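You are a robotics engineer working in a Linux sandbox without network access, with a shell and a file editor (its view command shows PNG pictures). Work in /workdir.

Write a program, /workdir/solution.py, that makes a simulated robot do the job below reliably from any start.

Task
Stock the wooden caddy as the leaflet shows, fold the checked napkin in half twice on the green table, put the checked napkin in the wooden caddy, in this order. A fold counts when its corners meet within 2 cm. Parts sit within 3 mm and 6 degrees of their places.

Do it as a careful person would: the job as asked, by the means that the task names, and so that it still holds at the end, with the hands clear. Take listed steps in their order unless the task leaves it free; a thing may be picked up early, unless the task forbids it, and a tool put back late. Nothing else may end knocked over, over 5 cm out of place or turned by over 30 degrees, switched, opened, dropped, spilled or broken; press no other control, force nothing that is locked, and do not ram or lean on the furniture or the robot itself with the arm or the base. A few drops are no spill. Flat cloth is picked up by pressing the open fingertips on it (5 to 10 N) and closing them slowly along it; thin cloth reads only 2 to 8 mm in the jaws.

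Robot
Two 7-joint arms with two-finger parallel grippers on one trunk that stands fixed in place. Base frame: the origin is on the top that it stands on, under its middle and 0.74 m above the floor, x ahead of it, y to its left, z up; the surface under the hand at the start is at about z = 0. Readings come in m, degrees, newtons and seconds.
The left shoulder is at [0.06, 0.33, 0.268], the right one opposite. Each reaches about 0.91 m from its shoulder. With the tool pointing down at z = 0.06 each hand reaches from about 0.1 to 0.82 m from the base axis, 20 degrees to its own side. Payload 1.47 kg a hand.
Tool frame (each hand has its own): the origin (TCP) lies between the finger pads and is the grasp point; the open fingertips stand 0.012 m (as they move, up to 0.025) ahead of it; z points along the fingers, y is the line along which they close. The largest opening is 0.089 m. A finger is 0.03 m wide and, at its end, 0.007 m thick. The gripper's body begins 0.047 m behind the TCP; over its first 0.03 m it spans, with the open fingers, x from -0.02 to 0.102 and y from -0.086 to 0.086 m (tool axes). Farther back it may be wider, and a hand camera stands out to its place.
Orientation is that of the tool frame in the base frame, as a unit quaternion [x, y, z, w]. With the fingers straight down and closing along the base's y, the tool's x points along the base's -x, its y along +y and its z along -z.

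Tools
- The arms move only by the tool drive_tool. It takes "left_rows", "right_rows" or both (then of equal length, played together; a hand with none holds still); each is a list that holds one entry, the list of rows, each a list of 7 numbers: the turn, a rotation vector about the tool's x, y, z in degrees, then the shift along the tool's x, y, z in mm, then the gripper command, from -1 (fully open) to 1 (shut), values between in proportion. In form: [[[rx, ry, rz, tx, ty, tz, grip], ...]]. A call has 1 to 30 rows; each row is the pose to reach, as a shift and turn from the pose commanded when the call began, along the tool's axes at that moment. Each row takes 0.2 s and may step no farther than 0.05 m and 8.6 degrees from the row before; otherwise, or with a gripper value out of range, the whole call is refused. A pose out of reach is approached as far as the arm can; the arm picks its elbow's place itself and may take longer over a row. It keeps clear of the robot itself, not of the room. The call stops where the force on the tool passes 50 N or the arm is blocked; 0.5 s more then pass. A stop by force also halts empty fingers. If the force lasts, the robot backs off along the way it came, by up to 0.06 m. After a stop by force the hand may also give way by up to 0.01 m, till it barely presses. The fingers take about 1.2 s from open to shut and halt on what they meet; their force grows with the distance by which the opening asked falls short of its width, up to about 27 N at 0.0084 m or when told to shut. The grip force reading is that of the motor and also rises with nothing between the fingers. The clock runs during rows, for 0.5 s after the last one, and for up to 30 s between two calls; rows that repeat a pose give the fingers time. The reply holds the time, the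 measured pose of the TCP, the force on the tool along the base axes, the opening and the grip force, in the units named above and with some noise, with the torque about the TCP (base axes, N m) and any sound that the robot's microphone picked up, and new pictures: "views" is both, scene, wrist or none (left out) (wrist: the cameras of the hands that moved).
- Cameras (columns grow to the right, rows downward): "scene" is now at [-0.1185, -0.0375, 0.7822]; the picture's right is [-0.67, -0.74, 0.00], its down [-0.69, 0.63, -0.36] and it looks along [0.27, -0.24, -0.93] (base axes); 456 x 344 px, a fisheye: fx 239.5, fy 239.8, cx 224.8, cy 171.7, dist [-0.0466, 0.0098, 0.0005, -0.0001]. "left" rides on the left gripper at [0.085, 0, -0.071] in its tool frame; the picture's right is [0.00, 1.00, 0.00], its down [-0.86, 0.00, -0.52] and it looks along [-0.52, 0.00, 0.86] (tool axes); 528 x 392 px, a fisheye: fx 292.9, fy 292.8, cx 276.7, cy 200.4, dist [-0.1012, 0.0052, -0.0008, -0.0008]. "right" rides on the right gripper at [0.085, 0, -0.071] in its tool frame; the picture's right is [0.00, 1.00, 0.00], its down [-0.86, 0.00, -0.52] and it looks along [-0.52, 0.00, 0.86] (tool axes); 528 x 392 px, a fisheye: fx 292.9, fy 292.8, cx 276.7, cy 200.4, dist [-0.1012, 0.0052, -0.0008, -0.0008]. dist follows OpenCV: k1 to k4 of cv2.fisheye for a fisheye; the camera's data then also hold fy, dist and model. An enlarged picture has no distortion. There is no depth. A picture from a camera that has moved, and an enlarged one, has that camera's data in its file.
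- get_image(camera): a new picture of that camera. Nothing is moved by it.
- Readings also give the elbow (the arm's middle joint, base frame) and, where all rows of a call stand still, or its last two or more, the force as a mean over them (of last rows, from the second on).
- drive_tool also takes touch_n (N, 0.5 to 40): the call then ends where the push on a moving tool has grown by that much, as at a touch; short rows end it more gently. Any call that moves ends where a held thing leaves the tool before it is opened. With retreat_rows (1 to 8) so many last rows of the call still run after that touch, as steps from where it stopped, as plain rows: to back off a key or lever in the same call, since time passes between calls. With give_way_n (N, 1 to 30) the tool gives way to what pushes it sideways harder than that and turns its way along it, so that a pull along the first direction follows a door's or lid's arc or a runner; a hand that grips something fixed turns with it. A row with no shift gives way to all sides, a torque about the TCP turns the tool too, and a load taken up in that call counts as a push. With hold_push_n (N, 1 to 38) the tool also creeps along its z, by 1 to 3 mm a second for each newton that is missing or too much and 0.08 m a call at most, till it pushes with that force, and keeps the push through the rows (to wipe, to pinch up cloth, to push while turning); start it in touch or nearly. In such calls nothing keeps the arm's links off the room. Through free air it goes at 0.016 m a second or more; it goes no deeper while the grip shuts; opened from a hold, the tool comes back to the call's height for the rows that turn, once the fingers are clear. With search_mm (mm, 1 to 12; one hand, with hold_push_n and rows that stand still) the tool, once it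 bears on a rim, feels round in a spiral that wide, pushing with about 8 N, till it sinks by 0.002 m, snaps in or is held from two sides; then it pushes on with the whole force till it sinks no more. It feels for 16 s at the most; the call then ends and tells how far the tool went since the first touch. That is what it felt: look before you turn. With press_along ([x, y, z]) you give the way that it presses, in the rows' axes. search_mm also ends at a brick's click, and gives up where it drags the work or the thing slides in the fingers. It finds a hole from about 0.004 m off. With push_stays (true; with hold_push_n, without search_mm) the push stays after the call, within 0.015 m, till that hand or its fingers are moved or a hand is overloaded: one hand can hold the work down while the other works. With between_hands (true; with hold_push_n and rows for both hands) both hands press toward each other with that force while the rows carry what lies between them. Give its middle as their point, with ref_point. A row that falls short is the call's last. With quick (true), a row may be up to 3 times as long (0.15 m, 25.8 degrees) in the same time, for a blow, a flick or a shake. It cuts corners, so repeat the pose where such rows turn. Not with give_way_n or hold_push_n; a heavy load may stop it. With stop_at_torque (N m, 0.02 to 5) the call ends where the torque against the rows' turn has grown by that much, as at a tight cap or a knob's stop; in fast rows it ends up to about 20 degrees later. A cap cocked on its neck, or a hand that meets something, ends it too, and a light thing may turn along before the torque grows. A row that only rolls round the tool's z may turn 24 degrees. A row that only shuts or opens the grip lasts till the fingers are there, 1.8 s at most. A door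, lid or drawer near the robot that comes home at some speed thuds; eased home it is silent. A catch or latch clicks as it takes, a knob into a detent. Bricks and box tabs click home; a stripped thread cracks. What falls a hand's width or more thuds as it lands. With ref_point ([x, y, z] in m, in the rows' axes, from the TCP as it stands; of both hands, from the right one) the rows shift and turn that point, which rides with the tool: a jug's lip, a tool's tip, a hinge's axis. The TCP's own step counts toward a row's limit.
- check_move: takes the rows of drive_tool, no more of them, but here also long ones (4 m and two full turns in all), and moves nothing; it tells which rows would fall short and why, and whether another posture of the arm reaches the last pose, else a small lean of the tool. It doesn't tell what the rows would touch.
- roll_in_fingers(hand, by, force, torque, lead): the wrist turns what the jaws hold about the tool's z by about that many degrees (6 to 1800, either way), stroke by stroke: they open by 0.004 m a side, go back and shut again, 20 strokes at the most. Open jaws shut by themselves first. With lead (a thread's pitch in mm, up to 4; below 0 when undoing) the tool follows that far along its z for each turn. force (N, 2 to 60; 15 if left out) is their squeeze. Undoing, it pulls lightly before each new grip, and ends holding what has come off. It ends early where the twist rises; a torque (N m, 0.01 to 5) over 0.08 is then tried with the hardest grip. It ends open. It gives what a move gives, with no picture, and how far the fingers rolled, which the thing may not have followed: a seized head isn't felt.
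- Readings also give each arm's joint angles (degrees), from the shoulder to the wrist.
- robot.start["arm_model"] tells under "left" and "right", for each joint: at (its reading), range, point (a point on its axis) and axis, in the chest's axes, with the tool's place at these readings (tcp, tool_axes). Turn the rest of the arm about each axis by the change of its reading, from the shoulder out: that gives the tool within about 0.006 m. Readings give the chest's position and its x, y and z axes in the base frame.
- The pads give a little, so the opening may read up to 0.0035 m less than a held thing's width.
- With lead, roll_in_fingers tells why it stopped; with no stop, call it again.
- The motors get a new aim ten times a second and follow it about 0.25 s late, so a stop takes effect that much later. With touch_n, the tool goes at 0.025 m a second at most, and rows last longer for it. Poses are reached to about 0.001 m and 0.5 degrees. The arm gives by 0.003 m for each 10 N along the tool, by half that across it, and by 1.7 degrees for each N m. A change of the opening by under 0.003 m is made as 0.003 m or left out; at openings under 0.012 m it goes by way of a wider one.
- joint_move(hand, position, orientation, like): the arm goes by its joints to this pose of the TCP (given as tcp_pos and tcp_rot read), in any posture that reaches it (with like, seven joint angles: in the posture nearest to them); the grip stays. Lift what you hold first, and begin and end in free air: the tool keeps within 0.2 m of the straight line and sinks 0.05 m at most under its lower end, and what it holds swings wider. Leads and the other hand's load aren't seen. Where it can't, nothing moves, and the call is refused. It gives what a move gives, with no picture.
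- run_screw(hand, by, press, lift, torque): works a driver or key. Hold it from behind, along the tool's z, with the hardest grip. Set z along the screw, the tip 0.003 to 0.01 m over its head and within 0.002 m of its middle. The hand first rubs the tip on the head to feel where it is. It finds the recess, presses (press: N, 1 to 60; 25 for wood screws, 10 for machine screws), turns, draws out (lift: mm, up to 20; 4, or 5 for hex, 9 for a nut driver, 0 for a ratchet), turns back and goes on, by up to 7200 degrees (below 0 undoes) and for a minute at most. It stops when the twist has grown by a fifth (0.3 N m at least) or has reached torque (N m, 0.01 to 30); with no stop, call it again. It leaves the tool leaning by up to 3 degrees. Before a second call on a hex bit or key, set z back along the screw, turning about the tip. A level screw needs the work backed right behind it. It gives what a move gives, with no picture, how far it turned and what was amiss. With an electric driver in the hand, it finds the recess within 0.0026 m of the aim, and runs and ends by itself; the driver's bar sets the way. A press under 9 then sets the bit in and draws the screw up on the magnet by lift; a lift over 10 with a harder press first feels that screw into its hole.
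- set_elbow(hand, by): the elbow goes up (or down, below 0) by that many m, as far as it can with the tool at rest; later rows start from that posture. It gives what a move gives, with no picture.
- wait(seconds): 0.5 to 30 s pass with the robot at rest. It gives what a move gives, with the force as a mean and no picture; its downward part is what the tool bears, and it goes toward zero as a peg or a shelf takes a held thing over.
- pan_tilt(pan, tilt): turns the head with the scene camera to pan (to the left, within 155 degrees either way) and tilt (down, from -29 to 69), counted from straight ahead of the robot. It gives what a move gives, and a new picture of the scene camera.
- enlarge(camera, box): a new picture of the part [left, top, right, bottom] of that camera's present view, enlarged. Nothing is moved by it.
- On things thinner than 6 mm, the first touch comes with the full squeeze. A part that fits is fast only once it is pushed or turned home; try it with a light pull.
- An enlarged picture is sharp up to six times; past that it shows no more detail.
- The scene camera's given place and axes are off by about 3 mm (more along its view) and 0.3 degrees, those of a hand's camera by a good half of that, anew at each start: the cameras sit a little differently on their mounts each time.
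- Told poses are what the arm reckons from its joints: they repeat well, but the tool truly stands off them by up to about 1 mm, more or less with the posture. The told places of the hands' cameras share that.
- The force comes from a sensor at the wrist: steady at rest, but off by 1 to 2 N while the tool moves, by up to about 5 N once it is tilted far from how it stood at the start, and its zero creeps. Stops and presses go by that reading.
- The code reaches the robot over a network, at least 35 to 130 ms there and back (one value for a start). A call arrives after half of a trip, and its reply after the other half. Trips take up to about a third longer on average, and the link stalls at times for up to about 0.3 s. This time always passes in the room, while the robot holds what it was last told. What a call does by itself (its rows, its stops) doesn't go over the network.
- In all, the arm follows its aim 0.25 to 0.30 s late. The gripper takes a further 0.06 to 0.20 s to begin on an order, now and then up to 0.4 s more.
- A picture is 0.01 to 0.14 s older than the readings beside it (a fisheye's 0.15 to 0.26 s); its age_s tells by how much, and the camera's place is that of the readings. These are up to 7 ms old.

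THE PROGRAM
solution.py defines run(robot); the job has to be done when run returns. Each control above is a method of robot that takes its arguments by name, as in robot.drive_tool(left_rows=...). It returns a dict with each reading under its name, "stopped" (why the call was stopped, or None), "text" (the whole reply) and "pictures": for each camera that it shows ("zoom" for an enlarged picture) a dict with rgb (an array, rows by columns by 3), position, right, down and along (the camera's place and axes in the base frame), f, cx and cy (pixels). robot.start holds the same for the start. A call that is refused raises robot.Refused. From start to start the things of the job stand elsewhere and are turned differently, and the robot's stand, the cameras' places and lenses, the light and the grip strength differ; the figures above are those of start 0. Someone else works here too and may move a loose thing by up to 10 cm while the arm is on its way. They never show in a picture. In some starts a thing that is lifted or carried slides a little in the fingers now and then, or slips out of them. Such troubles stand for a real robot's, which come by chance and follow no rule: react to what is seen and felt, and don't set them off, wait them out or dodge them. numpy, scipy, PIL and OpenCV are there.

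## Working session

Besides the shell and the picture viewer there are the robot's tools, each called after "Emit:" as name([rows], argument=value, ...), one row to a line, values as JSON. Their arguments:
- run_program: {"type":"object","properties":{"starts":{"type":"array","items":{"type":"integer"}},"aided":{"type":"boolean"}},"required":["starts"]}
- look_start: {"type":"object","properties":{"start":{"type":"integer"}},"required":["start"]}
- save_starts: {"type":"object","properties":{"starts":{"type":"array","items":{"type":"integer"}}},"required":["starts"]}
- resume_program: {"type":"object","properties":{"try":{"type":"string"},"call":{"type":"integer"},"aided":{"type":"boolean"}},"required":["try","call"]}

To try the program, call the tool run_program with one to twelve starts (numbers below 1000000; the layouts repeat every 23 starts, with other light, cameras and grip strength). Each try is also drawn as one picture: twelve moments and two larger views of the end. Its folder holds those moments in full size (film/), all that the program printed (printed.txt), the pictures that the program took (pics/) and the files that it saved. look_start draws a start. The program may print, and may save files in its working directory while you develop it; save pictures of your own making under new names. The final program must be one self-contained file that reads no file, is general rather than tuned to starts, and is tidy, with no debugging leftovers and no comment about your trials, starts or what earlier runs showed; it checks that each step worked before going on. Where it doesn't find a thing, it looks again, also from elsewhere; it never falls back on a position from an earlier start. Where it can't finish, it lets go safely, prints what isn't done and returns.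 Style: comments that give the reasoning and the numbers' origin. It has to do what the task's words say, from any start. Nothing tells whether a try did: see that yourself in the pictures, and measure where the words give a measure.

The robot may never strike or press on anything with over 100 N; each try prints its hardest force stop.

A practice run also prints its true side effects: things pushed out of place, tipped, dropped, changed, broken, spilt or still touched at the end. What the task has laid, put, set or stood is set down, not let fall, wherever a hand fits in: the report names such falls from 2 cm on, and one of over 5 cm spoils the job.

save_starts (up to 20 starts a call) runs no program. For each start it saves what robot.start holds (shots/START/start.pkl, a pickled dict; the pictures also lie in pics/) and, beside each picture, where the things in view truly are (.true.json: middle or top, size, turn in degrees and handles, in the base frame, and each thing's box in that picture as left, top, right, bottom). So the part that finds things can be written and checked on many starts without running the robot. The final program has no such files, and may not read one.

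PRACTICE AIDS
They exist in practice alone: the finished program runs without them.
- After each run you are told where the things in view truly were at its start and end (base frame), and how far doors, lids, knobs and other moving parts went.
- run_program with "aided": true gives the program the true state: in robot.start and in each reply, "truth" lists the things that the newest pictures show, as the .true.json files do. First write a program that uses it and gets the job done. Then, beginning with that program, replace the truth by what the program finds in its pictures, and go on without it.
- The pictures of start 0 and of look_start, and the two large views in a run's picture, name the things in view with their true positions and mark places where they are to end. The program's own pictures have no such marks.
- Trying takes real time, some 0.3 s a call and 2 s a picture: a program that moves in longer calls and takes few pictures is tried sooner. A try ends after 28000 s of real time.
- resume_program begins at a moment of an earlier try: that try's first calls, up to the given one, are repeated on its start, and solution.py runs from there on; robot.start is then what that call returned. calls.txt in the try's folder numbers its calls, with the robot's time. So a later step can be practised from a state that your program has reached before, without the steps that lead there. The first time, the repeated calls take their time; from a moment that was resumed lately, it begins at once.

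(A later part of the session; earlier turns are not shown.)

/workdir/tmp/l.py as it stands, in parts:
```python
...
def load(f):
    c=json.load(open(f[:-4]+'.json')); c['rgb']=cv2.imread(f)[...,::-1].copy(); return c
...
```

```bash
cd /workdir && cat src/50_stock.py src/30_caddy.py
```

```text
class Workplace:
    """What the steps share: the arms, the cameras and where the caddy was last seen."""

    # Out of the head camera's way and over free table, clear of the leaflet's height (0.265 m) on the right.
    PARK = {"left": np.array([0.36, 0.30, 0.24]), "right": np.array([0.42, -0.36, 0.34])}
    HEAD_POSES = [(0, 69), (-50, 60), (50, 60), (-100, 60), (100, 60)]      # the first covers both arms' reach

    def __init__(self, robot):
        self.rig = Rig(robot)
        self.mount = {hand: np.zeros(6) for hand in HANDS}
        self.caddy = None

    def look(self, hand):
        return View(self.rig.call("get_image", camera=hand)["pictures"][hand]).remount(self.mount[hand])

    def look_with_head(self, pan, tilt):
        self.rig.call("pan_tilt", pan=pan, tilt=tilt)
        self.rig.call("wait", seconds=0.5)                  # pictures lag, and the head has to be at rest
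        return View(self.rig.call("get_image", camera="scene")["pictures"]["scene"])

    def unfold_arms(self):
        """From any posture into the elbow-up one. A joint move may sag by 5 cm, so it starts high."""
        self.rig.move({hand: [(at(self.rig.pos(hand), 0.38), self.rig.rot(hand))] for hand in HANDS})
        for hand in HANDS:
            self.rig.swing(hand, at(self.PARK[hand], 0.38), way(180))

    def park(self):
        """Straight up till the fingertips clear the bottles, then one arm after the other, away from each other."""
        rig = self.rig
        rig.move({hand: [(at(rig.pos(hand), max(0.16, rig.pos(hand)[2])), rig.rot(hand))] for hand in HANDS})
        for hand in HANDS:
            rig.go(hand, self.PARK[hand], down(way(150)))

    def find_caddy(self, first=0):
        """Finds the caddy by its empty holes, to about a centimetre."""
        roughly = self.caddy and self.caddy.along
        reach = Grid([0.35, 0, BLOCK_TOP], (0.55, 0.8), 0.002)
        views = chain(map(self.look, HANDS[::-1] if self.caddy else ()),
                      (self.look_with_head(*pose) for pose in self.HEAD_POSES), map(self.look, HANDS))
        for view in views:
            caddy = search_caddy(view, reach, first, roughly)
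            if caddy:
                self.caddy = caddy
                return
        raise Trouble("I can't find the caddy's holes")


class Stocker:
    """Puts the seven things in their holes with the hand on the caddy's side."""

    GRIP = 0.056           # TCP above the foot: the gripper's body then clears the 0.101 m tall neighbours
    HOVER = 0.16           # open fingertips pass over the bottles
    CARRY = 0.205          # a held bottle passes over them even after sliding by 4 cm
    SURVEY = 0.28

    def __init__(self, place):
        self.place, self.rig = place, place.rig
        self.hand = "right" if place.caddy.middle[1] < 0 else "left"
        self.standing = {}                                  # kind: foot, of those not yet stocked

    @property
    def facing(self):
        """The camera then stands over the empty holes, and the fingers close across the row."""
        return -self.place.caddy.along

    def view_from(self, pos, facing=None, **options):
        self.rig.go(self.hand, pos, down(self.facing if facing is None else facing), rest=2, **options)
        return self.place.look(self.hand)

    def calibrate(self):
        """The holes leave 1 mm of play, less than the hand camera's error; so that is measured first."""
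        place = self.place
        for _ in range(3):
            spot, sightings = at(place.caddy.middle, 0.22), []
            for facing in (-self.facing, self.facing):
                self.rig.swing(self.hand, at(spot, 0.28), facing)
                view = self.view_from(spot, facing)
                sightings.append((view, measure_holes(view, place.caddy)))
            if all(len(centres) >= 3 for _, centres in sightings):
                place.mount[self.hand] = fit_mount(sightings, place.caddy)
                place.caddy = place.caddy.fitted({**sightings[0][1], **sightings[1][1]})
                return
            self.rig.go(self.hand, place.PARK[self.hand])
            place.find_caddy()
        raise Trouble("I can't see the caddy's holes from close by")

    def survey(self, kind, attempt):
        """Looks from above for all that is still to stock, around the caddy until `kind` shows."""
        caddy = self.place.caddy
        todo = LEAFLET[LEAFLET.index(kind):]
        spots = [caddy.tray + far * caddy.along + side * caddy.front
                 for far in (-0.2, -0.1, 0.05, 0.2) for side in (-0.04, 0.08)]
        for spot in np.roll(spots, -attempt, 0):
            if 0.25 < apart(spot, SHOULDER[self.hand]) < 0.7:
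                self.rig.go(self.hand, at(self.rig.pos(self.hand), self.SURVEY))
                found = search_bottles(self.view_from(at(spot, self.SURVEY)), todo, spot, 0.24)
                self.standing = {each: foot for each, (foot, rating) in found.items() if rating > 0.25}
                if kind in self.standing:
                    return

    def grip_facing(self, kind):
        """A turn of the hand at which the open fingers, 5 cm to each side with their links, have room."""
        foot = self.standing[kind]
        others = np.array([at(p - foot) for each, p in self.standing.items() if each is not kind] + [[1, 1, 0]])

        def room(facing):
            return np.hypot(others @ facing, np.maximum(np.abs(others @ left_of(facing)) - 0.045, 0)).min()

        facings = [way(heading(self.facing) + turn) for turn in (0, 20, -20, 40, -40, 60, -60, 80, -80, 100, -100)]
        return max((f for f in facings if abs(self.rig.wrist_angle(self.hand, foot, f)) < 165),
                   key=lambda facing: min(room(facing), 0.03))

    def locate(self, kind):
        """Ends with the open hand over the thing, just seen there; returns its foot."""
        for attempt in range(8):
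            if kind not in self.standing:
                self.survey(kind, attempt)
                if kind not in self.standing:
                    break
            guess, facing = self.standing[kind], self.grip_facing(kind)
            over = at(guess, self.HOVER)
            views = [self.view_from(over + ahead * facing, facing, opening=0.055) for ahead in (0.06, 0)]
            foot, rating = search_bottles(views[1], [kind], guess, 0.04)[kind]
            if rating < 0.28:
                del self.standing[kind]
                continue
            self.standing[kind] = foot = snap_bottle(views, kind, foot)
            if apart(foot, guess) < 0.012:                  # else it has been moved, maybe between the views
                return foot
        raise Trouble(f"I can't find the {kind.name} standing anywhere")

    def holds(self):
        """Body or, after a slide, shoulder."""
        return 0.014 < self.rig.width(self.hand) < 0.034

    def pick(self, kind):
        rig, hand = self.rig, self.hand
        foot = self.locate(kind)
        rig.go(hand, at(foot, self.HOVER - 0.02))
        rig.go(hand, foot + self.GRIP * UP, touch_n=6)
        if rig.pos(hand)[2] < foot[2] + self.GRIP + 0.004:  # nothing was in the fingers' way
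            rig.stay(hand, opening=0)
            if self.holds() and not rig.go(hand, at(foot, self.CARRY)) and self.holds():
                return True
        self.withdraw()
        return False

    def withdraw(self):
        self.rig.stay(self.hand, opening=0.048)
        self.rig.go(self.hand, at(self.rig.pos(self.hand), max(self.HOVER, self.rig.pos(self.hand)[2])))

    def insert(self, kind, number):
        """Sets the held thing down on the floor of its hole; False if it left the hand on the way."""
        place, rig, hand = self.place, self.rig, self.hand
        for _ in range(6):
            rig.go(hand, at(rig.pos(hand), self.CARRY))
            view = self.view_from(at(place.caddy.hole(number), self.CARRY))
            if not self.holds():
                return False
            centres = measure_holes(view, place.caddy, number)
            if number not in centres:
                rig.go(hand, at(place.caddy.middle, self.SURVEY), rest=2)
                place.find_caddy(number)
                continue
            place.caddy = place.caddy.fitted(centres)
            foot = held_foot(view, kind, rig.pos(hand), rig.rot(hand))
            rot = down(self.facing)
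            seat = at(place.caddy.hole(number), HOLE_FLOOR) - rot.apply(foot)
            # The second, short move takes out what the first leaves over.
            rig.go(hand, at(seat, 0.14), rot)
            rig.go(hand, at(seat, 0.135), rot)
            rig.go(hand, seat - 0.007 * UP, rot, touch_n=5)
            halfway = seat[2] + (BLOCK_TOP - HOLE_FLOOR) / 2
            if self.holds() and rig.pos(hand)[2] > halfway:             # it stands on the rim
                rig.stay(hand, 3, hold_push_n=5, search_mm=4)
            if self.holds() and rig.pos(hand)[2] < halfway:
                return True
        raise Trouble(f"the {kind.name} won't go into its hole")

    def stands_in_hole(self, kind, number):
        """From above, its top hides the hole's wooden floor, and the caddy is still where it was."""
        caddy = self.place.caddy
        hole = caddy.hole(number)
        view = self.view_from(at(hole, self.CARRY) + 0.05 * self.facing)
        top = view.sample(at(hole, HOLE_FLOOR + kind.profile[-1, 0]) + level_shifts(0.004, 5))
        block = view.sample(hole + lattice(span(caddy.front, 0.018, 2), span(caddy.along, 0.015, 2)))
        note('stands', woodness(top).mean(), woodness(block).mean(), len(measure_holes(view, caddy, number + 1)))
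        return woodness(top).mean() < 0.3 < woodness(block).mean() and (
            number == HOLES - 1 or number + 1 in measure_holes(view, caddy, number + 1))

    def stock(self, kind, number):
        for _ in range(6):
            if self.pick(kind):
                seated = self.insert(kind, number)
                self.withdraw()
                del self.standing[kind]
                if seated and self.stands_in_hole(kind, number):
                    return
        raise Trouble(f"I can't get the {kind.name} into its hole")


# ---------------------------------------------------------------------------
# The caddy: a row of seven holes in a block, and a tray beside it (measured on the thing)
# ---------------------------------------------------------------------------
HOLES, PITCH, HOLE_RADIUS = 7, 0.040, 0.016
BLOCK_TOP, HOLE_FLOOR = 0.030, 0.008
TRAY_FROM_ROW = 0.161                       # middle of the tray's floor from the row of holes
TRAY_SIZE, TRAY_FLOOR = (0.270, 0.232), 0.006
WOOD = np.array([0.36, -0.29])              # its colour, as a tone


class Caddy:
    """Pose of the caddy: `middle` of the row of holes, and `along` the row from the first hole to the last.

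    Seen from the tray, the first hole is on the left; so the tray lies to the right of `along`."""

    def __init__(self, middle, along):
        self.middle, self.along = at(middle, BLOCK_TOP), unit(at(along))
        self.front = -left_of(self.along)
        self.tray = at(self.middle + TRAY_FROM_ROW * self.front, TRAY_FLOOR)

    def hole(self, number):
        return self.middle + (number - (HOLES - 1) / 2) * PITCH * self.along

    def fitted(self, centres):
        """The pose that fits the measured holes {number: centre}; fewer than three leave its turn as it is."""
        numbers, points = np.array(list(centres)), np.array(list(centres.values()))
        along = self.along if len(centres) < 3 else unit((numbers - numbers.mean()) @ points)
        return Caddy(points.mean(0) - (numbers.mean() - (HOLES - 1) / 2) * PITCH * along, along)


def woodness(tones):
    return np.exp(-np.sum((tones[..., :2] - WOOD) ** 2, -1) / 0.22 ** 2)


def search_caddy(view, grid, first=0, roughly=None):
    """Looks over the grid for the row of holes that are still empty, from number `first` on.

    A hole is a dark disc ringed by wood. `roughly` is the row's direction to within 60 degrees."""
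    tones = view.sample(grid.points)
    wood = np.nan_to_num(woodness(tones)).astype(np.float32)
    light = np.nan_to_num(tones[..., 2], nan=-1)
    count = int(0.022 / grid.cell)
    radius = grid.cell * np.hypot(*np.mgrid[-count:count + 1, -count:count + 1])

    def mean(image, inner, outer):
        kernel = ((radius >= inner) & (radius < outer)).astype(np.float32)
        return cv2.filter2D(image, -1, kernel / kernel.sum())

    dark = np.clip((mean(light, 0.017, 0.022) - mean(light, 0, 0.014)) * mean(wood, 0.017, 0.022), 0, 0.5)
    dark = dark + 1e-3 * cv2.GaussianBlur(dark, (0, 0), 3)          # no ties on the clipped tops
    peaks = np.argwhere((dark == cv2.dilate(dark, np.ones((9, 9)))) & (dark > 0.12))[:, ::-1]

    def read(image, points):
        index = np.clip(np.rint(grid.index(points)).astype(int), 0, np.array(image.shape[::-1]) - 1)
        return image[index[..., 1], index[..., 0]]

    def woody(caddy):
        return read(wood, caddy.tray + lattice(span(caddy.along, 0.12, 9), span(caddy.front, 0.1, 7))).mean()

    best, found = 0.1, None
    turns = range(0, 360) if roughly is None else heading(roughly) + np.array(sorted(range(-60, 61), key=abs))
    for peak in grid.point(peaks):
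        for along in map(way, turns):
            caddy = Caddy(peak + ((HOLES - 1) / 2 - first) * PITCH * along, along)
            darkness = read(dark, caddy.hole(np.arange(first, HOLES)[:, None]))
            # The weakest hole counts most: a row taken one hole off has one on bare wood.
            score = min(darkness.min() * 2, darkness.mean())
            # The row looks the same from either end; the tray's side is the one with more wood.
            if score > best and woody(caddy) > max(0.3, woody(Caddy(caddy.middle, -along))):
                best, found = score, caddy
    return found


def measure_holes(view, caddy, first=0):
    """Centres {number: point} of the empty holes that show clearly within half a pitch of where they should be."""
    radial = np.array([way(angle) for angle in np.arange(0, 360, 7.5)])

    def snap(centres, reach):
        outlines = []
        for centre in centres:
            rim = centre + HOLE_RADIUS * radial
            normals = across(view, rim, -left_of(radial))
            outlines.append((edge_profiles(view, rim, normals, 1.5 * reach, lambda step: np.tanh(step[..., 2] / 0.6)),
                             normals))
        return best_shift(outlines, level_shifts(reach, 39))

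    # Only steep views count: a slanting one turns an error in height into a level one.
    steep = [n for n in range(first, HOLES) if unit(view.eye - caddy.hole(n))[2] > 0.75]
    common = snap([caddy.hole(n) for n in steep], 0.019)[0] if steep else 0
    centres = {}
    for number in steep:
        centre = caddy.hole(number) + common
        shift, strength = snap([centre], 0.003)
        if strength > 0.35 and not np.isnan(view.sample(centre + shift + 1.2 * HOLE_RADIUS * radial)).any():
            centres[number] = centre + shift
    return centres


def fit_mount(sightings, caddy):
    """The hand camera's error on its mount, from the holes seen with the hand facing opposite ways.

    sightings: (view, centres). The error turns with the hand and the caddy doesn't, which parts them."""
    def misfit(guess):
        mount, trial = guess[:6], Caddy(caddy.middle + [*guess[6:8], 0], way(heading(caddy.along) + guess[8]))
        pixels = [view.pixels([trial.hole(n) for n in centres], mount) - view.pixels(list(centres.values()))
                  for view, centres in sightings]
        # Weights: 0.3 px for a hole; the data sheet's 2 mm and 0.2 degrees for the mount.
        return np.r_[np.concatenate(pixels).ravel() / 0.3, mount[:3] / 0.002, mount[3:] / np.radians(0.2)]

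    return least_squares(misfit, np.zeros(9), x_scale=[0.001] * 8 + [0.1]).x[:6]
```

```bash
cd /workdir && cat src/40_bottles.py; cat dev/aid.py dev/log.py dev/e4.py dev/res.py dev/e3.py dev/e16.py; cat mk.sh mkp.sh; cat tmp/w.py tmp/n.py tmp/s.py tmp/x.py tmp/g.py; ls; ls tries | tail -30
```

```text
# ---------------------------------------------------------------------------
# The bottles and shakers
# ---------------------------------------------------------------------------
RADIUS = 0.015
BOARD_TOP = 0.008
BODY_SPOTS = 15        # spots at which a body's tone is read: five heights by three sides
# Profiles as (height, radius), measured in a side view.
BOTTLE = 0.001 * np.array([(1.5, 14.6), (10, 15), (20, 15), (30, 15), (40, 15), (50, 15), (61, 15), (65, 14.2),
                           (71, 11.4), (77.5, 8.8), (85, 8.8), (92.7, 8.8)])
SHAKER = 0.001 * np.array([(1.5, 14.6), (10, 15), (20, 15), (30, 15), (40, 15), (50, 15), (61, 15), (65, 13.7),
                           (71, 13.5), (75, 11.4), (78, 7.5)])


class Kind:
    """One of the things to stock, with its tone and by how much light and gloss change its colour."""

    def __init__(self, name, profile, tone, spread):
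        self.name, self.profile, self.tone = name, profile, np.array(tone)
        self.spread = np.array([spread, spread, 0.55])

    def likeness(self, tones, parts=3):
        """0 to 1; with parts=2 brightness is left out."""
        return np.nan_to_num(np.exp(-np.sum(((tones - self.tone) / self.spread)[..., :parts] ** 2, -1)))


# The leaflet's steps, which fill the holes from left to right as the caddy's labels say too.
LEAFLET = [Kind("salt", SHAKER, (0.09, 0.06, 0.3), 0.12), Kind("pepper", SHAKER, (0.08, 0.11, -0.95), 0.16),
           Kind("hot sauce", BOTTLE, (0.9, -0.02, 0.0), 0.35), Kind("mild sauce", BOTTLE, (-0.26, -0.35, -0.3), 0.25),
           Kind("smoky sauce", BOTTLE, (0.59, -0.4, 0.27), 0.25), Kind("ranch", BOTTLE, (-0.17, 0.39, -0.15), 0.22),
           Kind("lime juice", BOTTLE, (0.18, -0.85, 0.1), 0.4)]


def silhouette(view, profile, foot, axis=UP):
    """Points of a bottle's outline with their normals, and spots on its near side, then on its top."""
    eye = view.eye - foot
    height = eye @ axis
    far = np.linalg.norm(eye - height * axis) + 1e-9
    near = unit(eye - height * axis + 1e-9 * view.axes[0])
    side = np.cross(axis, near)
    # Candidates lie on the profile's circles, among them where the sight grazes the body.
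    graze = np.arccos(min(RADIUS / far, 0.9))
    turn = np.r_[np.linspace(-graze, graze, 9)[:-1], np.linspace(graze, 2 * np.pi - graze, 11)[:-1]]
    radial = np.tile(np.outer(np.cos(turn), near) + np.outer(np.sin(turn), side), (len(profile), 1))
    levels, radii = np.repeat(profile, len(turn), 0).T
    points = radii[:, None] * radial + levels[:, None] * axis
    # One is on the outline if the line of sight through it cuts none of the circles.
    rays = points - eye
    cuts = eye + rays[:, None] * ((profile[:, 0] - height) / (levels[:, None] - height + 1e-9))[..., None]
    off_axis = np.linalg.norm(cuts - profile[:, :1] * axis, axis=-1)
    normals = across(view, foot + points, np.cross(axis, radial))
    normals *= np.sign(np.sum(normals * radial, 1))[:, None]
    clear = off_axis > profile[:, 1] - 0.0002
    keep = clear.all(1)
    if profile is SHAKER:                   # the seam under the steel top is its plainest line
        keep |= (levels == SHAKER[7, 0]) & clear[:, 8:].all(1)
    body = lattice(np.linspace(0.008, 0.056, 5)[:, None] * axis,
                   [RADIUS * (np.cos(a) * near + np.sin(a) * side) for a in (-0.6, 0, 0.6)])
    top = lattice([profile[-1, 0] * axis], span(near, 0.007, 5), span(side, 0.007, 5))
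    return foot + points[keep], normals[keep], foot + np.r_[body, top]


def step_size(step):
    """0 to 1 for a step in tone; shading changes brightness more readily than colour."""
    return np.tanh(np.linalg.norm(step * [1, 1, 0.6], axis=-1) / 0.25)


def rate(view, kinds, points, normals, body):
    """For poses on the leading axes: how well an outline of each kind's colour stands out there."""
    inside, outside = (view.sample(points + side * 0.003 * normals) for side in (-1, 1))
    edges = np.nan_to_num(step_size(inside - outside)).mean(-1)
    shown = view.sample(body)
    tone = np.median(shown[..., :BODY_SPOTS, :], -2)
    # The shakers have little colour to go by, but their steel tops glint.
    glint = np.clip(np.nan_to_num(shown[..., BODY_SPOTS:, 2]).max(-1) / 0.7, 0.4, 1)
    return np.stack([edges * np.sqrt(kind.likeness(tone)) * kind.likeness(inside, 2).mean(-1)
                     * (glint if kind.profile is SHAKER else 1) for kind in kinds])


def search_bottles(view, kinds, around, reach):
    """The best place {kind: (foot, rating)} for each kind, standing within reach of a point.

    The outline depends only on the distance from under the camera, so it is made once a ring."""
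    below, places, ratings = at(view.eye, BOARD_TOP), [], []
    for far in np.arange(max(0.005, apart(around, below) - reach), apart(around, below) + reach, 0.003):
        turns = Rot.from_euler("z", np.arange(0, 2 * np.pi, 0.003 / far)).as_matrix()
        turns = turns[np.linalg.norm((below + turns[:, :, 0] * far - around)[:, :2], axis=1) < reach]
        rating = np.zeros((len(kinds), len(turns)))
        for profile in (BOTTLE, SHAKER):
            alike = [i for i, kind in enumerate(kinds) if kind.profile is profile]
            if alike and len(turns):
                points, normals, body = silhouette(view, profile, below + [far, 0, 0])
                points, normals, body = (part @ turns.transpose(0, 2, 1)
                                         for part in (points - below, normals, body - below))
                rating[alike] = rate(view, [kinds[i] for i in alike], below + points, normals, below + body)
        places.append(below + turns[:, :, 0] * far)
        ratings.append(rating)
    places, ratings = np.concatenate(places), np.concatenate(ratings, 1)
    return {kind: (places[np.argmax(rating)], rating.max()) for kind, rating in zip(kinds, ratings)}


def snap_bottle(views, kind, foot):
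    """Lays a standing bottle's outline on the edges in views from above and aslant; returns its foot.

    The two directions together tell the height, which is that of one of the surfaces it can stand on."""
    fits = []
    for height, odds in ((0.0, 1.0), (BOARD_TOP, 1.15), (BLOCK_TOP, 1.0)):    # in doubt it is still on the board
        spot = at(foot, height)
        for reach in (0.007, 0.0012):
            parts = []
            for view in views:
                points, normals, _ = silhouette(view, kind.profile, spot)
                parts.append((edge_profiles(view, points, normals, 1.5 * reach, step_size), normals))
            shift, strength = best_shift(parts, level_shifts(reach, 17))
            spot = spot + shift
        fits.append((odds * strength, spot))
    return max(fits, key=lambda fit: fit[0])[1]


def held_foot(view, kind, tcp, rot):
    """Where the held bottle's foot is, in tool axes. A bottle that slides goes down and may lean sideways."""
    sideways, fingers = rot.apply([[0, 1, 0], [0, 0, 1]])
    fits = []
    for depth in np.arange(0.048, 0.1, 0.001):
        points, normals, _ = silhouette(view, kind.profile, tcp + depth * fingers, -fingers)
        level = depth - (points - tcp) @ fingers
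        # The foot and the top show; between them the fingers hide the outline.
        foot, top = level < 0.015, (level > 0.063) & (np.abs(normals @ fingers) > 0.3)
        (shift, foot_score), (_, top_score) = (
            best_shift([(edge_profiles(view, points[part], normals[part], 0.004, step_size), normals[part])],
                       span(sideways, 0.003, 13)) for part in (foot, top))
        colour = kind.likeness(view.sample(points[foot] + shift - 0.004 * normals[foot])).mean()
        fits.append((foot_score * np.sqrt(colour) + top_score, shift @ sideways, depth))
    return np.array([0, *max(fits)[1:]])

def ab(a,b,z=0.0): return np.array([(b-a)*0.70711,(a+b)*0.70711,z])
def toab(p): p=np.array(p); return np.stack([(p[...,1]-p[...,0])*0.70711,(p[...,0]+p[...,1])*0.70711],-1)
UA=ab(1,0); UB=ab(0,1)
NAMES=['white shaker','black shaker','red sauce bottle','green sauce bottle','orange sauce bottle','ranch bottle','lime juice bottle']
def things(r):
    t=r.get('truth'); t=t.get('things',[]) if isinstance(t,dict) else t or []
    return {x['name']:x for x in t if 'centre' in x or 'own_corners' in x}
def mm(p): p=np.array(p); return np.round(1000*np.r_[toab(p),p[2:]],1).tolist()
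NOTES=[]
def note(tag,*v): NOTES.append((tag,v))
TUNE={}
def T(k,d): return TUNE.get(k,d)
def stage(tag): pass
import pickle,traceback
import time; T0=time.time(); ELB=[]; LOG=[]; TR={}; RIG=[]; OUT=[]; TEXT=[]
_call=Rig.call
def call(s,tool,**kw):
    RIG[:]=[s]
    r=_call(s,tool,**kw); TR.update(things(r))
    TEXT.append((tool,{k:v for k,v in kw.items() if 'rows' not in k},[len(v[0]) for k,v in kw.items() if k.endswith('_rows')],r['text'],{h:(mm(s.pos(h)),s.read[h+'_joint angles'],s.width(h)) for h in HANDS}))
    for c,p in (r.get('pictures') or {}).items(): LOG.append((c,p,things(r),{h:(s.pos(h),s.rot(h).as_quat()) for h in HANDS}))
    if 'leant' in r['text']: say(f'LEANT@{len(TEXT)}')
    if 'short by' in r['text']: say(f'short@{len(TEXT)}')
    if tool=='drive_tool' and 'hold_push_n' not in kw and min(np.linalg.norm(s.force(h)) for h in HANDS)>4.5: say(f'TOUCH@{len(TEXT)}')
    ELB.append((toab(r.get('right_elbow',[0,0,0]))[1],len(TEXT)))
    if 'search_mm' in kw: say('search')
    elif r.get('stopped') and 'touch_n' not in kw: say('STOP',r['stopped'][:70])
    return r
Rig.call=call
def say(*a): OUT.append(' '.join(map(str,a)))
def own(): return np.array(TR['checked napkin']['own_corners'])
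def i3(v): return ','.join('%.0f'%x for x in v)
def err(p):
    if 'checked napkin' not in TR: return i3(mm(p)[:2])
    return p
def near(p):
    C=own(); k=np.argmin(np.linalg.norm(C-p,axis=1)); return f'{k}:{i3(mm(p-C[k])[:2])}'
def note(tag,*v):
    NOTES.append((tag,[vars(x) if hasattr(x,'__dict__') else x for x in v],len(LOG)))
    aided='checked napkin' in TR
    if tag=='pinch': say(f'{v[0][0]}w{v[1]*1000:.1f}[{i3(np.array(v[2])[::2]*1000)}:{v[3]*1000:.1f}]')
    elif tag=='width': say(f'D{v[0]*1000:.0f}')
    elif tag=='corner': say(f'c{v[0][0]}({v[2]:.2f} {v[4]:.2f})')
    elif tag=='end': say(f'e{v[0][0]}({near(v[1]) if aided and v[0]=="right" else ""} {v[2]:.2f} {i3(v[3][:2])})')
    elif tag=='free': say(f'f({near(v[1]) if aided else ""} {v[2]:.2f} {i3(v[4][:2])})')
    elif tag=='top': say(f't({near(v[1]) if aided else ""} {v[2]:.2f} g{i3(mm(v[3])[:2])})')
    elif tag=='halves': say('H',i3(np.ravel(v[0])*1000))
    elif tag=='patch': say(f'P({i3(v[0].size*1000)} {v[0].filled:.2f})')
    elif tag=='mid': say('mid',i3(mm(v[1]-own()[2:].mean(0))[:2]) if aided else '')
    elif tag in ('corners','stands'): pass
    else: say(tag,*v)
def stage(tag):
    if 'checked napkin' not in TR: return
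    RIG[0].call('get_image',camera='scene'); C=own(); NOTES.append((tag,C,len(LOG)))
    g=max(np.linalg.norm(C[i]-C[j]) for i in range(4) for j in range(i))
    if tag=='laid' and C[:,2].max()>0.05 and np.linalg.norm(C[0]-C[3])>0.1: return
    if tag in ('pinched2','hung','laid2','over2'): say(f'\n {tag}',i3(mm(C[3]-C[0])),i3(mm(C[2]-C[1])),'J%.0f'%RIG[0].read['right_joint angles'][6],'|')
    elif tag in ('clasped','lifted'): say(tag[0].upper(),i3([1000*(C[k]-RIG[0].tip('right'))@UA for k in (3,0,2,1)]))
    elif g>0.1: say(f'\n {tag}@{len(TEXT)} {i3(mm(C[3]-C[0])[:2])} {i3(mm(C[2]-C[1])[:2])} |')
    else: say(f'\n {tag}@{len(TEXT)} '+' '.join(i3(mm(C[k]-C[1])[:2]) for k in (2,3,0))+f' M{1000*g:.0f} |')
def finish():
    print(*OUT,'elb%.0f@%d'%(1000*min(ELB)[0],min(ELB)[1]),'real',round(time.time()-T0)); pickle.dump((LOG,NOTES),open('log.pkl','wb')); pickle.dump(TEXT,open('text.pkl','wb'))
def resumed(robot):
    w=Workplace(robot); w.rig.call('wait',seconds=0.5); w.rig.call('get_image',camera='scene'); LOG.clear()
    for h in HANDS: w.rig.opening[h]=0 if w.rig.width(h)<0.011 else w.rig.width(h)
    w.caddy=Caddy(ab(-0.5196,0.038),UA)
    return w,Folder(w)
def jaws(rig,hs=HANDS,r=75):
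    for h in hs: rig.call('enlarge',camera=h,box=[277-r,235-r,277+r,235+r])
def run(robot):
    try:
        w=Workplace(robot); w.unfold_arms(); w.find_caddy(); s=Stocker(w); s.calibrate()
        f=Folder(w); f.stow(f.fold_again(f.fold_once()))
    except Trouble as e: say('TROUBLE',e)
    except Exception: say(traceback.format_exc()[-600:])
    finish()
def st(rig,tag,h='right'):
    rig.call('get_image',camera='scene'); C=own(); t=rig.tip(h); say(f'\n {tag}',i3([1000*(C[k]-t)@UA for k in (3,0,2,1)]),'b',i3([1000*(C[k]-t)@UB for k in (3,0,2,1)]))
def folder(robot):
    w=Workplace(robot); w.rig.call('wait',seconds=0.5); w.rig.call('get_image',camera='scene'); LOG.clear()
    for h in HANDS: w.rig.opening[h]=0 if w.rig.width(h)<0.011 else w.rig.width(h)
    w.caddy=Caddy(ab(-0.5196,0.038),UA); return w,Folder(w)

import pickle
LOG=[]; TR={}
_call=Rig.call
def call(s,tool,**kw):
    r=_call(s,tool,**kw); TR.update(things(r))
    for c,p in (r.get('pictures') or {}).items(): LOG.append((c,p,things(r),s.pos('right'),s.rot('right').as_quat()))
    if 'search_mm' in kw: print('  search',[l for l in r['text'].split('\n') if 'went since' in l][0][-27:] if 'went since' in r['text'] else r['stopped'])
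    elif r.get('stopped') and 'touch_n' not in kw: print('  stop',r['stopped'][:70])
    return r
Rig.call=call
def run(robot):
    w=Workplace(robot); w.unfold_arms(); w.find_caddy(); s=Stocker(w); s.calibrate()
    _loc=s.locate
    def loc(kind):
        f=_loc(kind); t=TR.get(NAMES[LEAFLET.index(kind)])
        if t and (apart(f,t['centre'])>0.003 or abs(f[2]-t['foot_top_z'][0])>0.003): print('  LOC',kind.name,mm(f-at(t['centre'],t['foot_top_z'][0])))
        return f
    s.locate=loc
    try:
        for k,K in enumerate(LEAFLET): s.stock(K,k)
    except Trouble as e: print('TROUBLE',e)
    print(*['%.1f/%.1f/%d'%v for t,v in NOTES if t=='stands'],len(LOG),w.rig.read['clock'])
    pickle.dump(LOG,open('log.pkl','wb'))
def run(robot):
    try:
        w=Workplace(robot); w.unfold_arms(); w.find_caddy(); s=Stocker(w); s.calibrate()
        f=Folder(w); around=f.fold_once(); rig=w.rig; near,far='right','left'; out=UB; back=UA; inward={near:out,far:-out}
        f.tips({far:[(at(rig.tip(far),0.14),rig.rot(far)),(at(around+0.26*out+0.06*back,0.17),down(back))],near:[(at(rig.tip(near),0.14),rig.rot(near)),(at(around,0.17),down(-out))]})
        rig.swing(far,at(around+0.24*out+0.1*back,0.2),-out); rig.swing(near,ab(-0.1,0.2,0.2),out,30)
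        sets=[(40,0),(56,0),(40,9),(56,12)]; k0=int(abs(robot.start['left_tcp_pos'][0])*1e4)
        for k in range(8):
            bite,lag=sets[(k+k0+k//4)%4]; TUNE['lagright']=lag
            rig.call('get_image',camera='scene'); C=own(); c=ab(max(toab(C[0])[0],toab(C[3])[0]),(toab(C[0])[1]+toab(C[3])[1])/2)
            ends={near:c,far:c+0.165*out}
            f.tips({h:[(at(ends[h]-0.02*back+0.02*inward[h],0.07),down(inward[h]))] for h in HANDS},rest=2,opening=0.08)
            n=len(OUT); ends=f.end_corners(ends,inward,back,0.015,{h:w.look(h) for h in HANDS}); del OUT[n:]
            say(f'\n {bite}/{lag}',i3(mm(C[3]-C[0])[:2]))
            f.pinch({h:(ends[h]+0.025*inward[h],inward[h],back) for h in HANDS},bite/1000,layers=2.5); del OUT[-2]
            rig.shift(HANDS,0.022*UP+(bite/1000-0.04)*0*back,rest=1); w.look(near); C=own(); t=rig.tip(near)
            say('%.1f/%.1f'%(rig.width(near)*1e3,rig.width(far)*1e3),i3(mm(C[3]-t)),i3(mm(C[0]-t))); NOTES.append(('held',C,len(LOG)))
            rig.shift(HANDS,0.005*back); f.let_out(HANDS,back,bite/1000)
    except Trouble as e: say('TROUBLE',e)
    except Exception: say(traceback.format_exc()[-600:])
    finish()
#!/bin/bash
cd /workdir; cat src/*.py dev/aid.py dev/log.py dev/$1.py > solution.py; python3 -c "import solution"
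#!/bin/bash
cd /workdir; cat src/*.py dev/aid.py dev/log.py dev/$1.py > solution.py; echo "PARAM=$2" >> solution.py; python3 -c "import solution"
# montage of the hand pictures of the newest (or given) run: w.py run cols scale [first last]
exec(open('tmp/l.py').read())
import os
r=sys.argv[1] if sys.argv[1]!='-' else sorted(os.listdir('runs'))[-1]
LOG,N=pickle.load(open(f'runs/{r}/log.pkl','rb')); a,b=(int(sys.argv[4]),int(sys.argv[5])) if len(sys.argv)>4 else (0,999)
idx=[i for i in range(len(LOG)) if LOG[i][0]!='scene'][a:b]
show([np.clip(LOG[i][1]['rgb']*1.3,0,255).astype(np.uint8) for i in idx],int(sys.argv[2]),float(sys.argv[3]),[f'{i} {LOG[i][0]} '+' '.join(t for t,v,k in N if k==i+1) for i in idx])
# n.py runs(comma, glob) tags(comma) cols scale [crop]: hand pictures tied to notes with these tags
exec(open('tmp/l.py').read())
ims=[];lab=[]
for pat in sys.argv[1].split(','):
  for d in sorted(glob.glob(f'runs/{pat}*')):
    LOG,N=pickle.load(open(d+'/log.pkl','rb'))
    seen=set()
    for t,v,k in N:
        if t in sys.argv[2].split(','):
            i=k-1
            while i>=0 and (LOG[i][0]=='scene' or (isinstance(v,list) and len(v) and isinstance(v[0],str) and v[0] in('left','right') and LOG[i][0]!=v[0])): i-=1
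            if i in seen: continue
            seen.add(i); im=np.clip(LOG[i][1]['rgb']*1.3,0,255).astype(np.uint8)
            if len(sys.argv)>5: x0,y0,x1,y1=map(int,sys.argv[5].split(',')); im=im[y0:y1,x0:x1]
            ims.append(im); lab.append(f'{d[-2:]} {i} {LOG[i][0][0]} {t}')
show(ims,int(sys.argv[3]),float(sys.argv[4]),lab)
# s.py runs tags cols scale crop cam [offset]: the last picture of that camera before each stage/note tag
exec(open('tmp/l.py').read())
ims=[];lab=[]
for pat in sys.argv[1].split(','):
  for d in sorted(glob.glob(f'runs/{pat}*')):
    LOG,N=pickle.load(open(d+'/log.pkl','rb'))
    for t,v,k in N:
      for spec in sys.argv[2].split(','):
        tag,cam=spec.split(':')
        if t==tag:
            i=k-1
            while i>=0 and LOG[i][0][0]!=cam: i-=1
            im=np.clip(LOG[i][1]['rgb']*1.4,0,255).astype(np.uint8)
            if len(sys.argv)>5: x0,y0,x1,y1=map(int,sys.argv[5].split(',')); im=im[y0:y1,x0:x1]
            ims.append(im); lab.append(f'{d[-2:]} {i} {cam} {t}')
show(ims,int(sys.argv[3]),float(sys.argv[4]),lab)
import pickle,sys,os
r=sys.argv[1] if sys.argv[1]!='-' else sorted(os.listdir('runs'))[-1]
T=pickle.load(open(f'runs/{r}/text.pkl','rb')); a,b=(int(sys.argv[2]),int(sys.argv[3])) if len(sys.argv)>2 else (0,0)
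for i,(tool,kw,n,text,H) in enumerate(T):
    L=[l for l in text.split('\n') if not l.startswith(('left_','right_','chest','head','clock','left joints allow','right joints allow','picture','truth','done','scene','zoom','left:','right:'))]
    if a<=i+1<=b or (a==b==0 and any(k in text for k in('short','blocked','limit','thud','reach'))):
        kw.pop('views',0); print(i+1,tool,str(kw)[:50],n,' '.join(f"{h[0]}{[round(x) for x in p]}w{w*1000:.1f}" for h,(p,j,w) in H.items()),' / '.join(L)[:330] if tool=='drive_tool' else '')
exec(open('tmp/l.py').read())
for d in sorted(sum((glob.glob(f'runs/{p}*') for p in sys.argv[1].split(',')),[])):
    LOG,N=pickle.load(open(d+'/log.pkl','rb')); out=[d[5:]]
    W={v[0]:v[1] for t,v,k in N[::-1] if t=='pinch' and k<=[k for t,v,k in N if t=='width'][0]}
    def rel(k,h,c):
        _,_,th,H=LOG[k-1]; p,q=H[h]; R=Rot.from_quat(q); C=np.array(th['checked napkin']['own_corners'])
        return mm(C[c]-(p+R.apply([0,0,TIP])))
    for t,v,k in N:
        if t=='laid': out+=['L',np.round(rel(k,'left',3)),'%.1f'%(W['left']*1e3),'R',np.round(rel(k,'right',2)),'%.1f'%(W['right']*1e3)]
        if t=='fold1': out+=['->',np.round(mm(v[3]-v[0])[:2]),np.round(mm(v[2]-v[1])[:2])]
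        if t=='laid2': out+=['| 3',np.round(rel(k,'right',3)),'0',np.round(rel(k,'right',0))]
    print(*out)
dev
mk.sh
mkp.sh
pics
runs
shots
solution.py
src
start0
tmpls: cannot access 'tries': No such file or directory
```

```bash
cd /workdir && for d in runs/068*; do echo "== $d"; cat $d/printed.txt | cut -c1-330; done; nproc
```

```text
== runs/068_start55
cr(0.49 0.81) cr(0.20 0.40) cl(0.23 0.68) lw2.4[8:1.3] rw2.0[-4:1.3] D283 f(0:-0,2 0.41 3,-3) f(1:1,1 0.30 4,1) 
 fold1@64 -2,8 -4,1 | t(0:-0,-1 0.65 g-2,7) t(1:1,-4 0.70 g-1,5) P(348,169 0.92) el( 0.13 1,2) er(0:2,-2 0.17 3,0) lw4.1[24,12,3:1.0] rw11.2[2,3,-2:2.1] over 0.64 
 pinched2 -17,0,27 -4,1,0 J-158 | 
 again@88 1,2 -4,1 | el( 0.16 3,-4) er(0:3,-2 0.17 5,2) lw4.4[33,7,2:1.1] rw4.1[-0,19,-5:1.5] over 0.00 
 pinched2 0,-6,-7 -4,1,0 J-157 | 
 hung 1,-6,-8 -14,-1,0 J-150 | el( 0.28 0,-14) er(1:5,-1 0.23 -6,3) t(1:-0,0 0.38 g5,-1) 
 laid2 1,-6,-8 -6,-11,-3 J-161 | 
 fold2@111 -6,-10 -6,-6 0,-1 M13 | t(1:3,-5 0.46 g2,4) P(172,175 0.90) rw6.5[3:2.5] 
 pinched@124 -6,-10 -3,-6 2,-2 M13 | P(165,171 0.92) 
 tray@131 1,-6 -4,-4 -2,-4 M7 | elb-325@56 real 484
== runs/068_start56
cr(0.31 0.77) cr(0.19 0.38) cl(0.23 0.67) lw2.4[-3:1.3] rw2.4[5:1.3] D286 f(0:0,2 0.34 4,-2) f(1:-1,1 0.26 3,1) 
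 fold1@64 -1,1 -4,-1 | t(0:1,0 0.51 g-2,4) t(1:-0,-3 0.63 g-2,7) P(345,167 0.93) el( 0.13 8,1) er(0:1,-3 0.16 2,-3) lw4.4[27,21,1:0.7] rw11.6[7,-5,-7:2.1] over 0.56 
 pinched2 -16,-4,35 -2,-2,0 J-156 | 
 again@88 1,4 -3,-1 | el( 0.15 7,2) er(0:1,-1 0.18 13,6) lw3.7[24,17,2,-16,2:1.4] rw5.4[2,2,13,-5,-6:1.7] over 0.00 
 pinched2 1,4,3 -1,-3,0 J-155 | 
 hung 1,4,4 -4,-8,6 J-150 | el( 0.24 -2,-17) er(1:3,0 0.26 -2,8) t(1:-1,-0 0.36 g4,0) 
 laid2 1,2,5 -12,-19,4 J-161 | 
 fold2@113 -13,-20 -5,-8 -5,-9 M24 | t(3:3,1 0.40 g3,8) P(170,178 0.91) rw13.9[0:2.5] 
 pinched@126 -14,-20 -4,-8 -4,-10 M24 | P(163,176 0.88) 
 tray@133 7,-10 -4,-10 -7,-11 M14 | elb-318@56 real 507
== runs/068_start57
cr(0.34 0.79) cr(0.18 0.42) cl(0.21 0.63) lw2.3[16,-5:0.8] rw2.3[-1:1.3] D291 f(0:5,2 0.40 7,-7) f(1:-1,0 0.30 1,-5) 
 fold1@75 -1,5 -4,6 | t(0:3,1 0.54 g-1,4) t(1:-1,-3 0.71 g-3,5) P(350,169 0.92) el( 0.12 4,1) er(0:0,-2 0.14 3,0) lw4.9[15,11,12,-0:1.0] rw4.3[-2,10,-6,-4:1.8] over 0.00 
 pinched2 0,3,8 -5,1,0 J-158 | 
 hung 0,3,8 -7,-10,4 J-151 | el( 0.23 9,-22) er(1:2,-0 0.30 3,7) t(1:-2,-1 0.36 g5,1) 
 laid2 0,3,8 -11,-19,3 J-162 | 
 fold2@108 -11,-19 1,-6 1,-6 M22 | t(3:2,1 0.40 g-1,4) P(174,179 0.91) rw3.2[5:2.5] 
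 pinched@121 -10,-20 1,-4 0,-6 M22 | 
 again2@125 -7,-20 -1,0 -1,-4 M21 | P(167,180 0.88) rw3.2[5:2.5] 
 pinched@133 -10,-20 -1,4 -2,-4 M26 | 
 again2@137 -8,-18 -2,5 -1,-3 M24 | P(170,176 0.88) rw2.9[-2:2.5] 
 pinched@145 -9,-19 -8,1 -7,-7 M21 | 
 again2@149 -2,-18 -7,1 -6,-6 M21 | P(169,177 0.88) rw2.9[-9:2.5] 
 pinched@157 -4,-18 -11,-1 -11,-9 M19 | P(173,181 0.88) 
 tray@164 15,-15 -16,-7 -18,-16 M33 | elb-314@67 real 595
== runs/068_start61
cr(0.30 0.75) cr(0.20 0.38) cl(0.20 0.61) lw2.5[13,3:0.9] rw2.5[-2:1.3] D292 f(0:4,4 0.39 7,-2) f(1:-1,1 0.27 3,-2) 
 fold1@66 -1,3 -4,1 | t(3:4,0 0.39 g-2,4) t(2:1,-5 0.67 g-1,5) P(347,169 0.92) el( 0.13 8,-0) er(0:0,-2 0.19 3,-1) lw3.6[26,14,2:0.9] rw4.0[3,-0,-1:2.1] over 0.00 
 pinched2 0,1,5 -4,1,0 J-157 | 
 hung 0,1,5 -11,-4,3 J-149 | el( 0.20 -5,-17) er(1:4,0 0.32 -0,1) t(1:-2,0 0.37 g5,-0) 
 laid2 0,1,5 -8,-15,2 J-161 | 
 fold2@98 -8,-17 -7,-10 -7,-8 M19 | t(0:5,1 0.56 g3,8) P(169,178 0.88) rw13.0[2:2.5] 
 pinched@111 -8,-17 -5,-8 -6,-8 M19 | P(163,176 0.89) 
 tray@118 -1,-9 -3,-6 -5,-8 M9 | elb-328@58 real 450
== runs/068_start64
cr(0.33 0.81) cr(0.19 0.38) cl(0.19 0.63) lw2.3[15,-21,13,21,-4:0.5] rw2.1[-4:1.3] D284 f(0:3,0 0.43 2,-6) f(1:-0,1 0.32 -0,5) 
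 fold1@68 -3,1 -4,2 | t(0:-1,-2 0.46 g0,8) t(1:-1,-2 0.69 g-1,3) P(346,168 0.92) el( 0.12 6,1) er(0:2,-1 0.12 5,-1) lw3.6[28,7:1.2] rw11.1[0,3:2.1] over 0.40 
 pinched2 -13,4,19 -4,2,0 J-159 | 
 again@91 -1,5 -4,4 | el( 0.14 1,1) er(0:1,-1 0.12 5,3) lw4.0[19,10,10,-8:0.9] rw5.7[-8,-9,4,2:2.1] over 0.00 
 pinched2 1,5,1 -4,2,0 J-158 | 
 hung 1,5,1 -8,1,4 J-151 | el( 0.25 0,-12) er(1:3,-0 0.26 -1,7) t(1:-2,0 0.38 g4,-0) 
 laid2 0,4,2 -10,-11,-1 J-162 | 
 fold2@115 -10,-11 2,-6 1,-8 M15 | t(3:1,-0 0.35 g-0,6) P(170,176 0.89) rw5.3[9:2.5] 
 pinched@128 -10,-11 0,-6 0,-8 M15 | P(168,172 0.92) 
 tray@135 0,-7 -1,-6 -3,-7 M8 | elb-324@60 real 524
== runs/068_start66
cr(0.35 0.73) cr(0.21 0.36) cl(0.24 0.62) lw2.4[11,7:1.0] rw2.0[14,-10,3:1.2] TOUCH@58 D280 f(0:1,-0 0.41 3,-8) f(1:1,2 0.26 4,1) 
 fold1@68 -1,6 -2,6 | t(0:-0,-1 0.54 g-2,5) t(1:1,-1 0.80 g-3,4) P(348,169 0.93) el( 0.13 5,1) er(0:2,-2 0.19 2,-1) lw3.5[26,5:1.3] rw4.0[6,4:2.1] over 0.00 
 pinched2 1,5,6 -1,7,1 J-158 | 
 hung 0,4,5 -10,-1,3 J-151 | el( 0.26 0,-16) er(1:3,1 0.26 1,4) t(1:-0,1 0.40 g3,-0) 
 laid2 -1,4,6 -8,-11,-1 J-162 | 
 fold2@99 -8,-11 4,-2 4,-6 M15 | t(0:2,2 0.60 g-3,6) P(171,174 0.91) rw4.8[-4:2.5] 
 pinched@112 -8,-11 2,-1 4,-6 M15 | P(165,172 0.92) 
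 tray@119 1,-7 -3,0 -2,-5 M8 | elb-322@60 real 468
== runs/068_start67
cr(0.33 0.77) cr(0.20 0.43) cl(0.22 0.63) lw2.4[22,-5:0.6] rw2.4[5:1.3] D288 f(0:4,4 0.39 6,-3) f(1:-0,4 0.27 2,4) 
 fold1@65 1,5 -1,-4 | t(0:4,1 0.49 g-5,9) t(2:1,1 0.37 g-4,8) P(342,170 0.93) el( 0.13 5,-4) er(0:2,-1 0.17 0,-2) lw3.7[19,27,-7:0.7] rw2.4[12,-8,1:1.8] over 1.00 
 pinched2 -33,4,42 -1,-4,0 J-157 | 
 again@89 -2,1 -1,-4 | el( 0.14 2,-5) er(0:1,-3 0.12 1,7) lw3.7[23,10,6:1.1] rw12.2[-2,-2,7:2.1] over 0.80 
 pinched2 -30,-9,38 -1,-4,0 J-157 | 
 again@104 5,-4 -1,-4 | el( 0.14 2,3) er(0:5,-2 0.16 5,4) lw3.1[22,10,5:1.1] rw2.7[5,-1,7:2.1] over 0.40 
 pinched2 -9,-6,16 1,-4,0 J-156 | 
 again@119 -2,-4 1,-4 | el( 0.18 -0,3) er(0:4,-1 0.14 11,6) TROUBLE I can't pinch both layers at the end of the strip elb-321@57 real 433
== runs/068_start68
cr(0.35 0.75) cr(0.19 0.38) cl(0.20 0.50) lw1.9[3:1.3] rw2.4[4:1.3] D287 f(0:5,-2 0.37 7,-7) f(1:-1,5 0.27 3,2) 
 fold1@65 -1,4 -4,4 | t(0:4,0 0.46 g-2,4) t(1:-1,0 0.64 g-1,4) P(346,167 0.93) el( 0.12 7,-3) er(0:0,0 0.14 2,-2) lw3.6[23,14,-5,8,5,-2:1.0] rw7.7[-5,-8,-10,11,14,-3:1.7] over 0.00 
 pinched2 1,2,5 -4,5,0 J-158 | 
 hung 1,2,6 -10,-1,3 J-151 | el( 0.28 -1,-15) er(1:-1,1 0.24 -5,4) t(1:-4,2 0.39 g3,-1) 
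 laid2 0,3,5 -8,-11,-1 J-162 | 
 fold2@100 -8,-11 0,-4 1,-5 M13 | t(3:2,0 0.55 g-3,6) P(169,175 0.90) rw5.3[4:2.5] 
 pinched@113 -8,-11 -1,-2 0,-4 M13 | P(165,171 0.92) 
 tray@120 1,-6 -4,-4 -4,-4 M6 | elb-316@57 real 468
== runs/068_start69
cr(0.31 0.76) cr(0.30 0.37) cl(0.21 0.62) lw2.3[12,3:1.0] rw2.0[-9:1.3] D290 f(0:3,-4 0.32 10,-10) f(1:0,2 0.27 7,-3) 
 fold1@66 3,4 4,-8 | t(0:6,-3 0.46 g-3,7) t(1:6,18 0.34 g-6,-16) P(348,168 0.91) el( 0.13 4,-3) er(0:5,-1 0.18 2,-3) lw4.1[20,12,7:1.1] rw2.0[-3,5,8:2.1] over 0.24 
 pinched2 -32,-2,42 4,-10,0 J-155 | 
 again@90 3,3 4,-11 | el( 0.14 -3,0) er(0:3,0 0.18 3,11) lw3.5[29,11,-4:0.9] rw3.5[0,-6,-6:2.1] over 0.00 
 pinched2 1,5,7 11,-23,0 J-154 | 
 hung 0,4,7 -3,-88,55 J-149 | el( 0.12 9,-25) er(1:1,1 0.16 11,41) t(1:-1,0 0.39 g1,1) 
 laid2 1,4,7 -70,-118,2 J-160 | TROUBLE the strip doesn't lie flat elb-323@58 real 434
== runs/068_start70
cr(0.29 0.72) cr(0.20 0.38) cl(0.24 0.67) lw2.4[17,-0:0.8] rw2.4[12,7:0.9] D286 f(0:4,-0 0.39 5,-5) f(1:1,2 0.27 2,2) 
 fold1@67 -0,6 -2,1 | t(0:4,-1 0.52 g-3,8) t(1:2,-4 0.72 g-3,5) P(347,168 0.92) el( 0.16 2,-2) er(0:2,-1 0.20 0,-1) lw4.8[27,18,2:0.7] rw2.4[-2,1,-3:2.1] over 0.52 
 pinched2 -35,-16,31 -1,1,0 J-158 | 
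 again@91 -6,-8 -1,1 | el( 0.17 -2,-2) er(0:1,-1 0.20 5,9) lw4.1[27,7,7:1.3] rw2.4[-2,16,3:1.6] over 0.96 
 pinched2 -26,-13,28 -1,1,0 J-157 | 
 again@106 -3,-8 -1,1 | el( 0.18 -2,2) er(0:1,-4 0.19 1,-1) lw3.1[30,13,-4:0.8] rw2.9[-10,2,-1:2.4] over 0.00 
 pinched2 -26,-16,9 -1,1,0 J-156 | 
 again@121 0,-8 -1,1 | el( 0.31 2,-1) er(3:-0,1 0.17 12,4) LEANT@128 lw3.1[25,4:1.3] rw2.4[-3,7:2.1] over 0.00 
 pinched2 -13,-12,6 4,-6,0 J-155 | 
 again@135 2,-6 4,-6 | TROUBLE I can't pinch both layers at the end of the strip elb-320@59 real 532
2
```

```bash
cd /workdir && python3 tmp/x.py 068_start67 72 86; sed -n 70,86p runs/068_start67/calls.txt | cut -c1-150; for r in 55 56 64 69 70; do python3 - <<E
import pickle
T=pickle.load(open('runs/068_start$r/text.pkl','rb'))
js=[i+1 for i,t in enumerate(T) if t[0]=='joint_move']
print($r,js)
E
done
```

```text
72 drive_tool {} [3] l[-76, 510, 200]w79.9 r[-178, 261, 195]w79.6 
73 get_image {'camera': 'right'} [] l[-76, 510, 200]w79.9 r[-178, 261, 195]w79.6 
74 joint_move {'hand': 'right', 'position': [0.20250427913637803 [] l[-76, 510, 200]w79.9 r[-88, 198, 200]w79.6 
75 drive_tool {} [8, 8] l[-23, 337, 94]w79.9 r[-29, 186, 95]w79.6 
76 get_image {'camera': 'left'} [] l[-23, 337, 94]w79.9 r[-29, 186, 95]w79.6 
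77 get_image {'camera': 'right'} [] l[-23, 337, 94]w79.9 r[-29, 186, 95]w79.6 
78 drive_tool {} [5, 5] l[-14, 327, 34]w45.9 r[-24, 199, 34]w45.6 
79 drive_tool {'hold_push_n': 8} [8, 8] l[-14, 327, 24]w46.9 r[-22, 200, 24]w45.9 
80 drive_tool {'hold_push_n': 8} [4, 4] l[-14, 327, 24]w46.9 r[-23, 200, 24]w45.9 
81 drive_tool {'hold_push_n': 8} [4, 4] l[-16, 327, 24]w46.9 r[-23, 200, 24]w46.2 
82 drive_tool {'hold_push_n': 8} [11, 11] l[-32, 327, 26]w3.7 r[-37, 202, 26]w2.4 
83 drive_tool {} [1, 1] l[-32, 327, 32]w3.7 r[-41, 200, 31]w2.4 
84 drive_tool {} [2, 2] l[-32, 327, 52]w3.7 r[-41, 200, 51]w2.4 
85 get_image {'camera': 'right'} [] l[-32, 327, 52]w3.7 r[-41, 200, 51]w2.4 
86 get_image {'camera': 'scene'} [] l[-32, 327, 52]w3.7 r[-41, 200, 51]w2.4 
70 118.2 s drive_tool
71 120.6 s joint_move
72 121.8 s drive_tool
73 121.9 s get_image
74 126.1 s joint_move
75 128.3 s drive_tool
76 128.4 s get_image
77 128.5 s get_image
78 131.6 s drive_tool
79 133.9 s drive_tool
80 135.3 s drive_tool
81 136.8 s drive_tool
82 144.4 s drive_tool
83 145.3 s drive_tool
84 146.3 s drive_tool
85 146.4 s get_image
86 146.6 s get_image
55 [2, 3, 7, 10, 26, 35, 70, 73, 116]
56 [2, 3, 7, 10, 26, 35, 70, 73, 118]
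64 [2, 3, 7, 10, 26, 35, 74, 77, 120]
69 [2, 3, 7, 10, 26, 35, 72, 75]
70 [2, 3, 7, 10, 26, 35, 73, 76]
```

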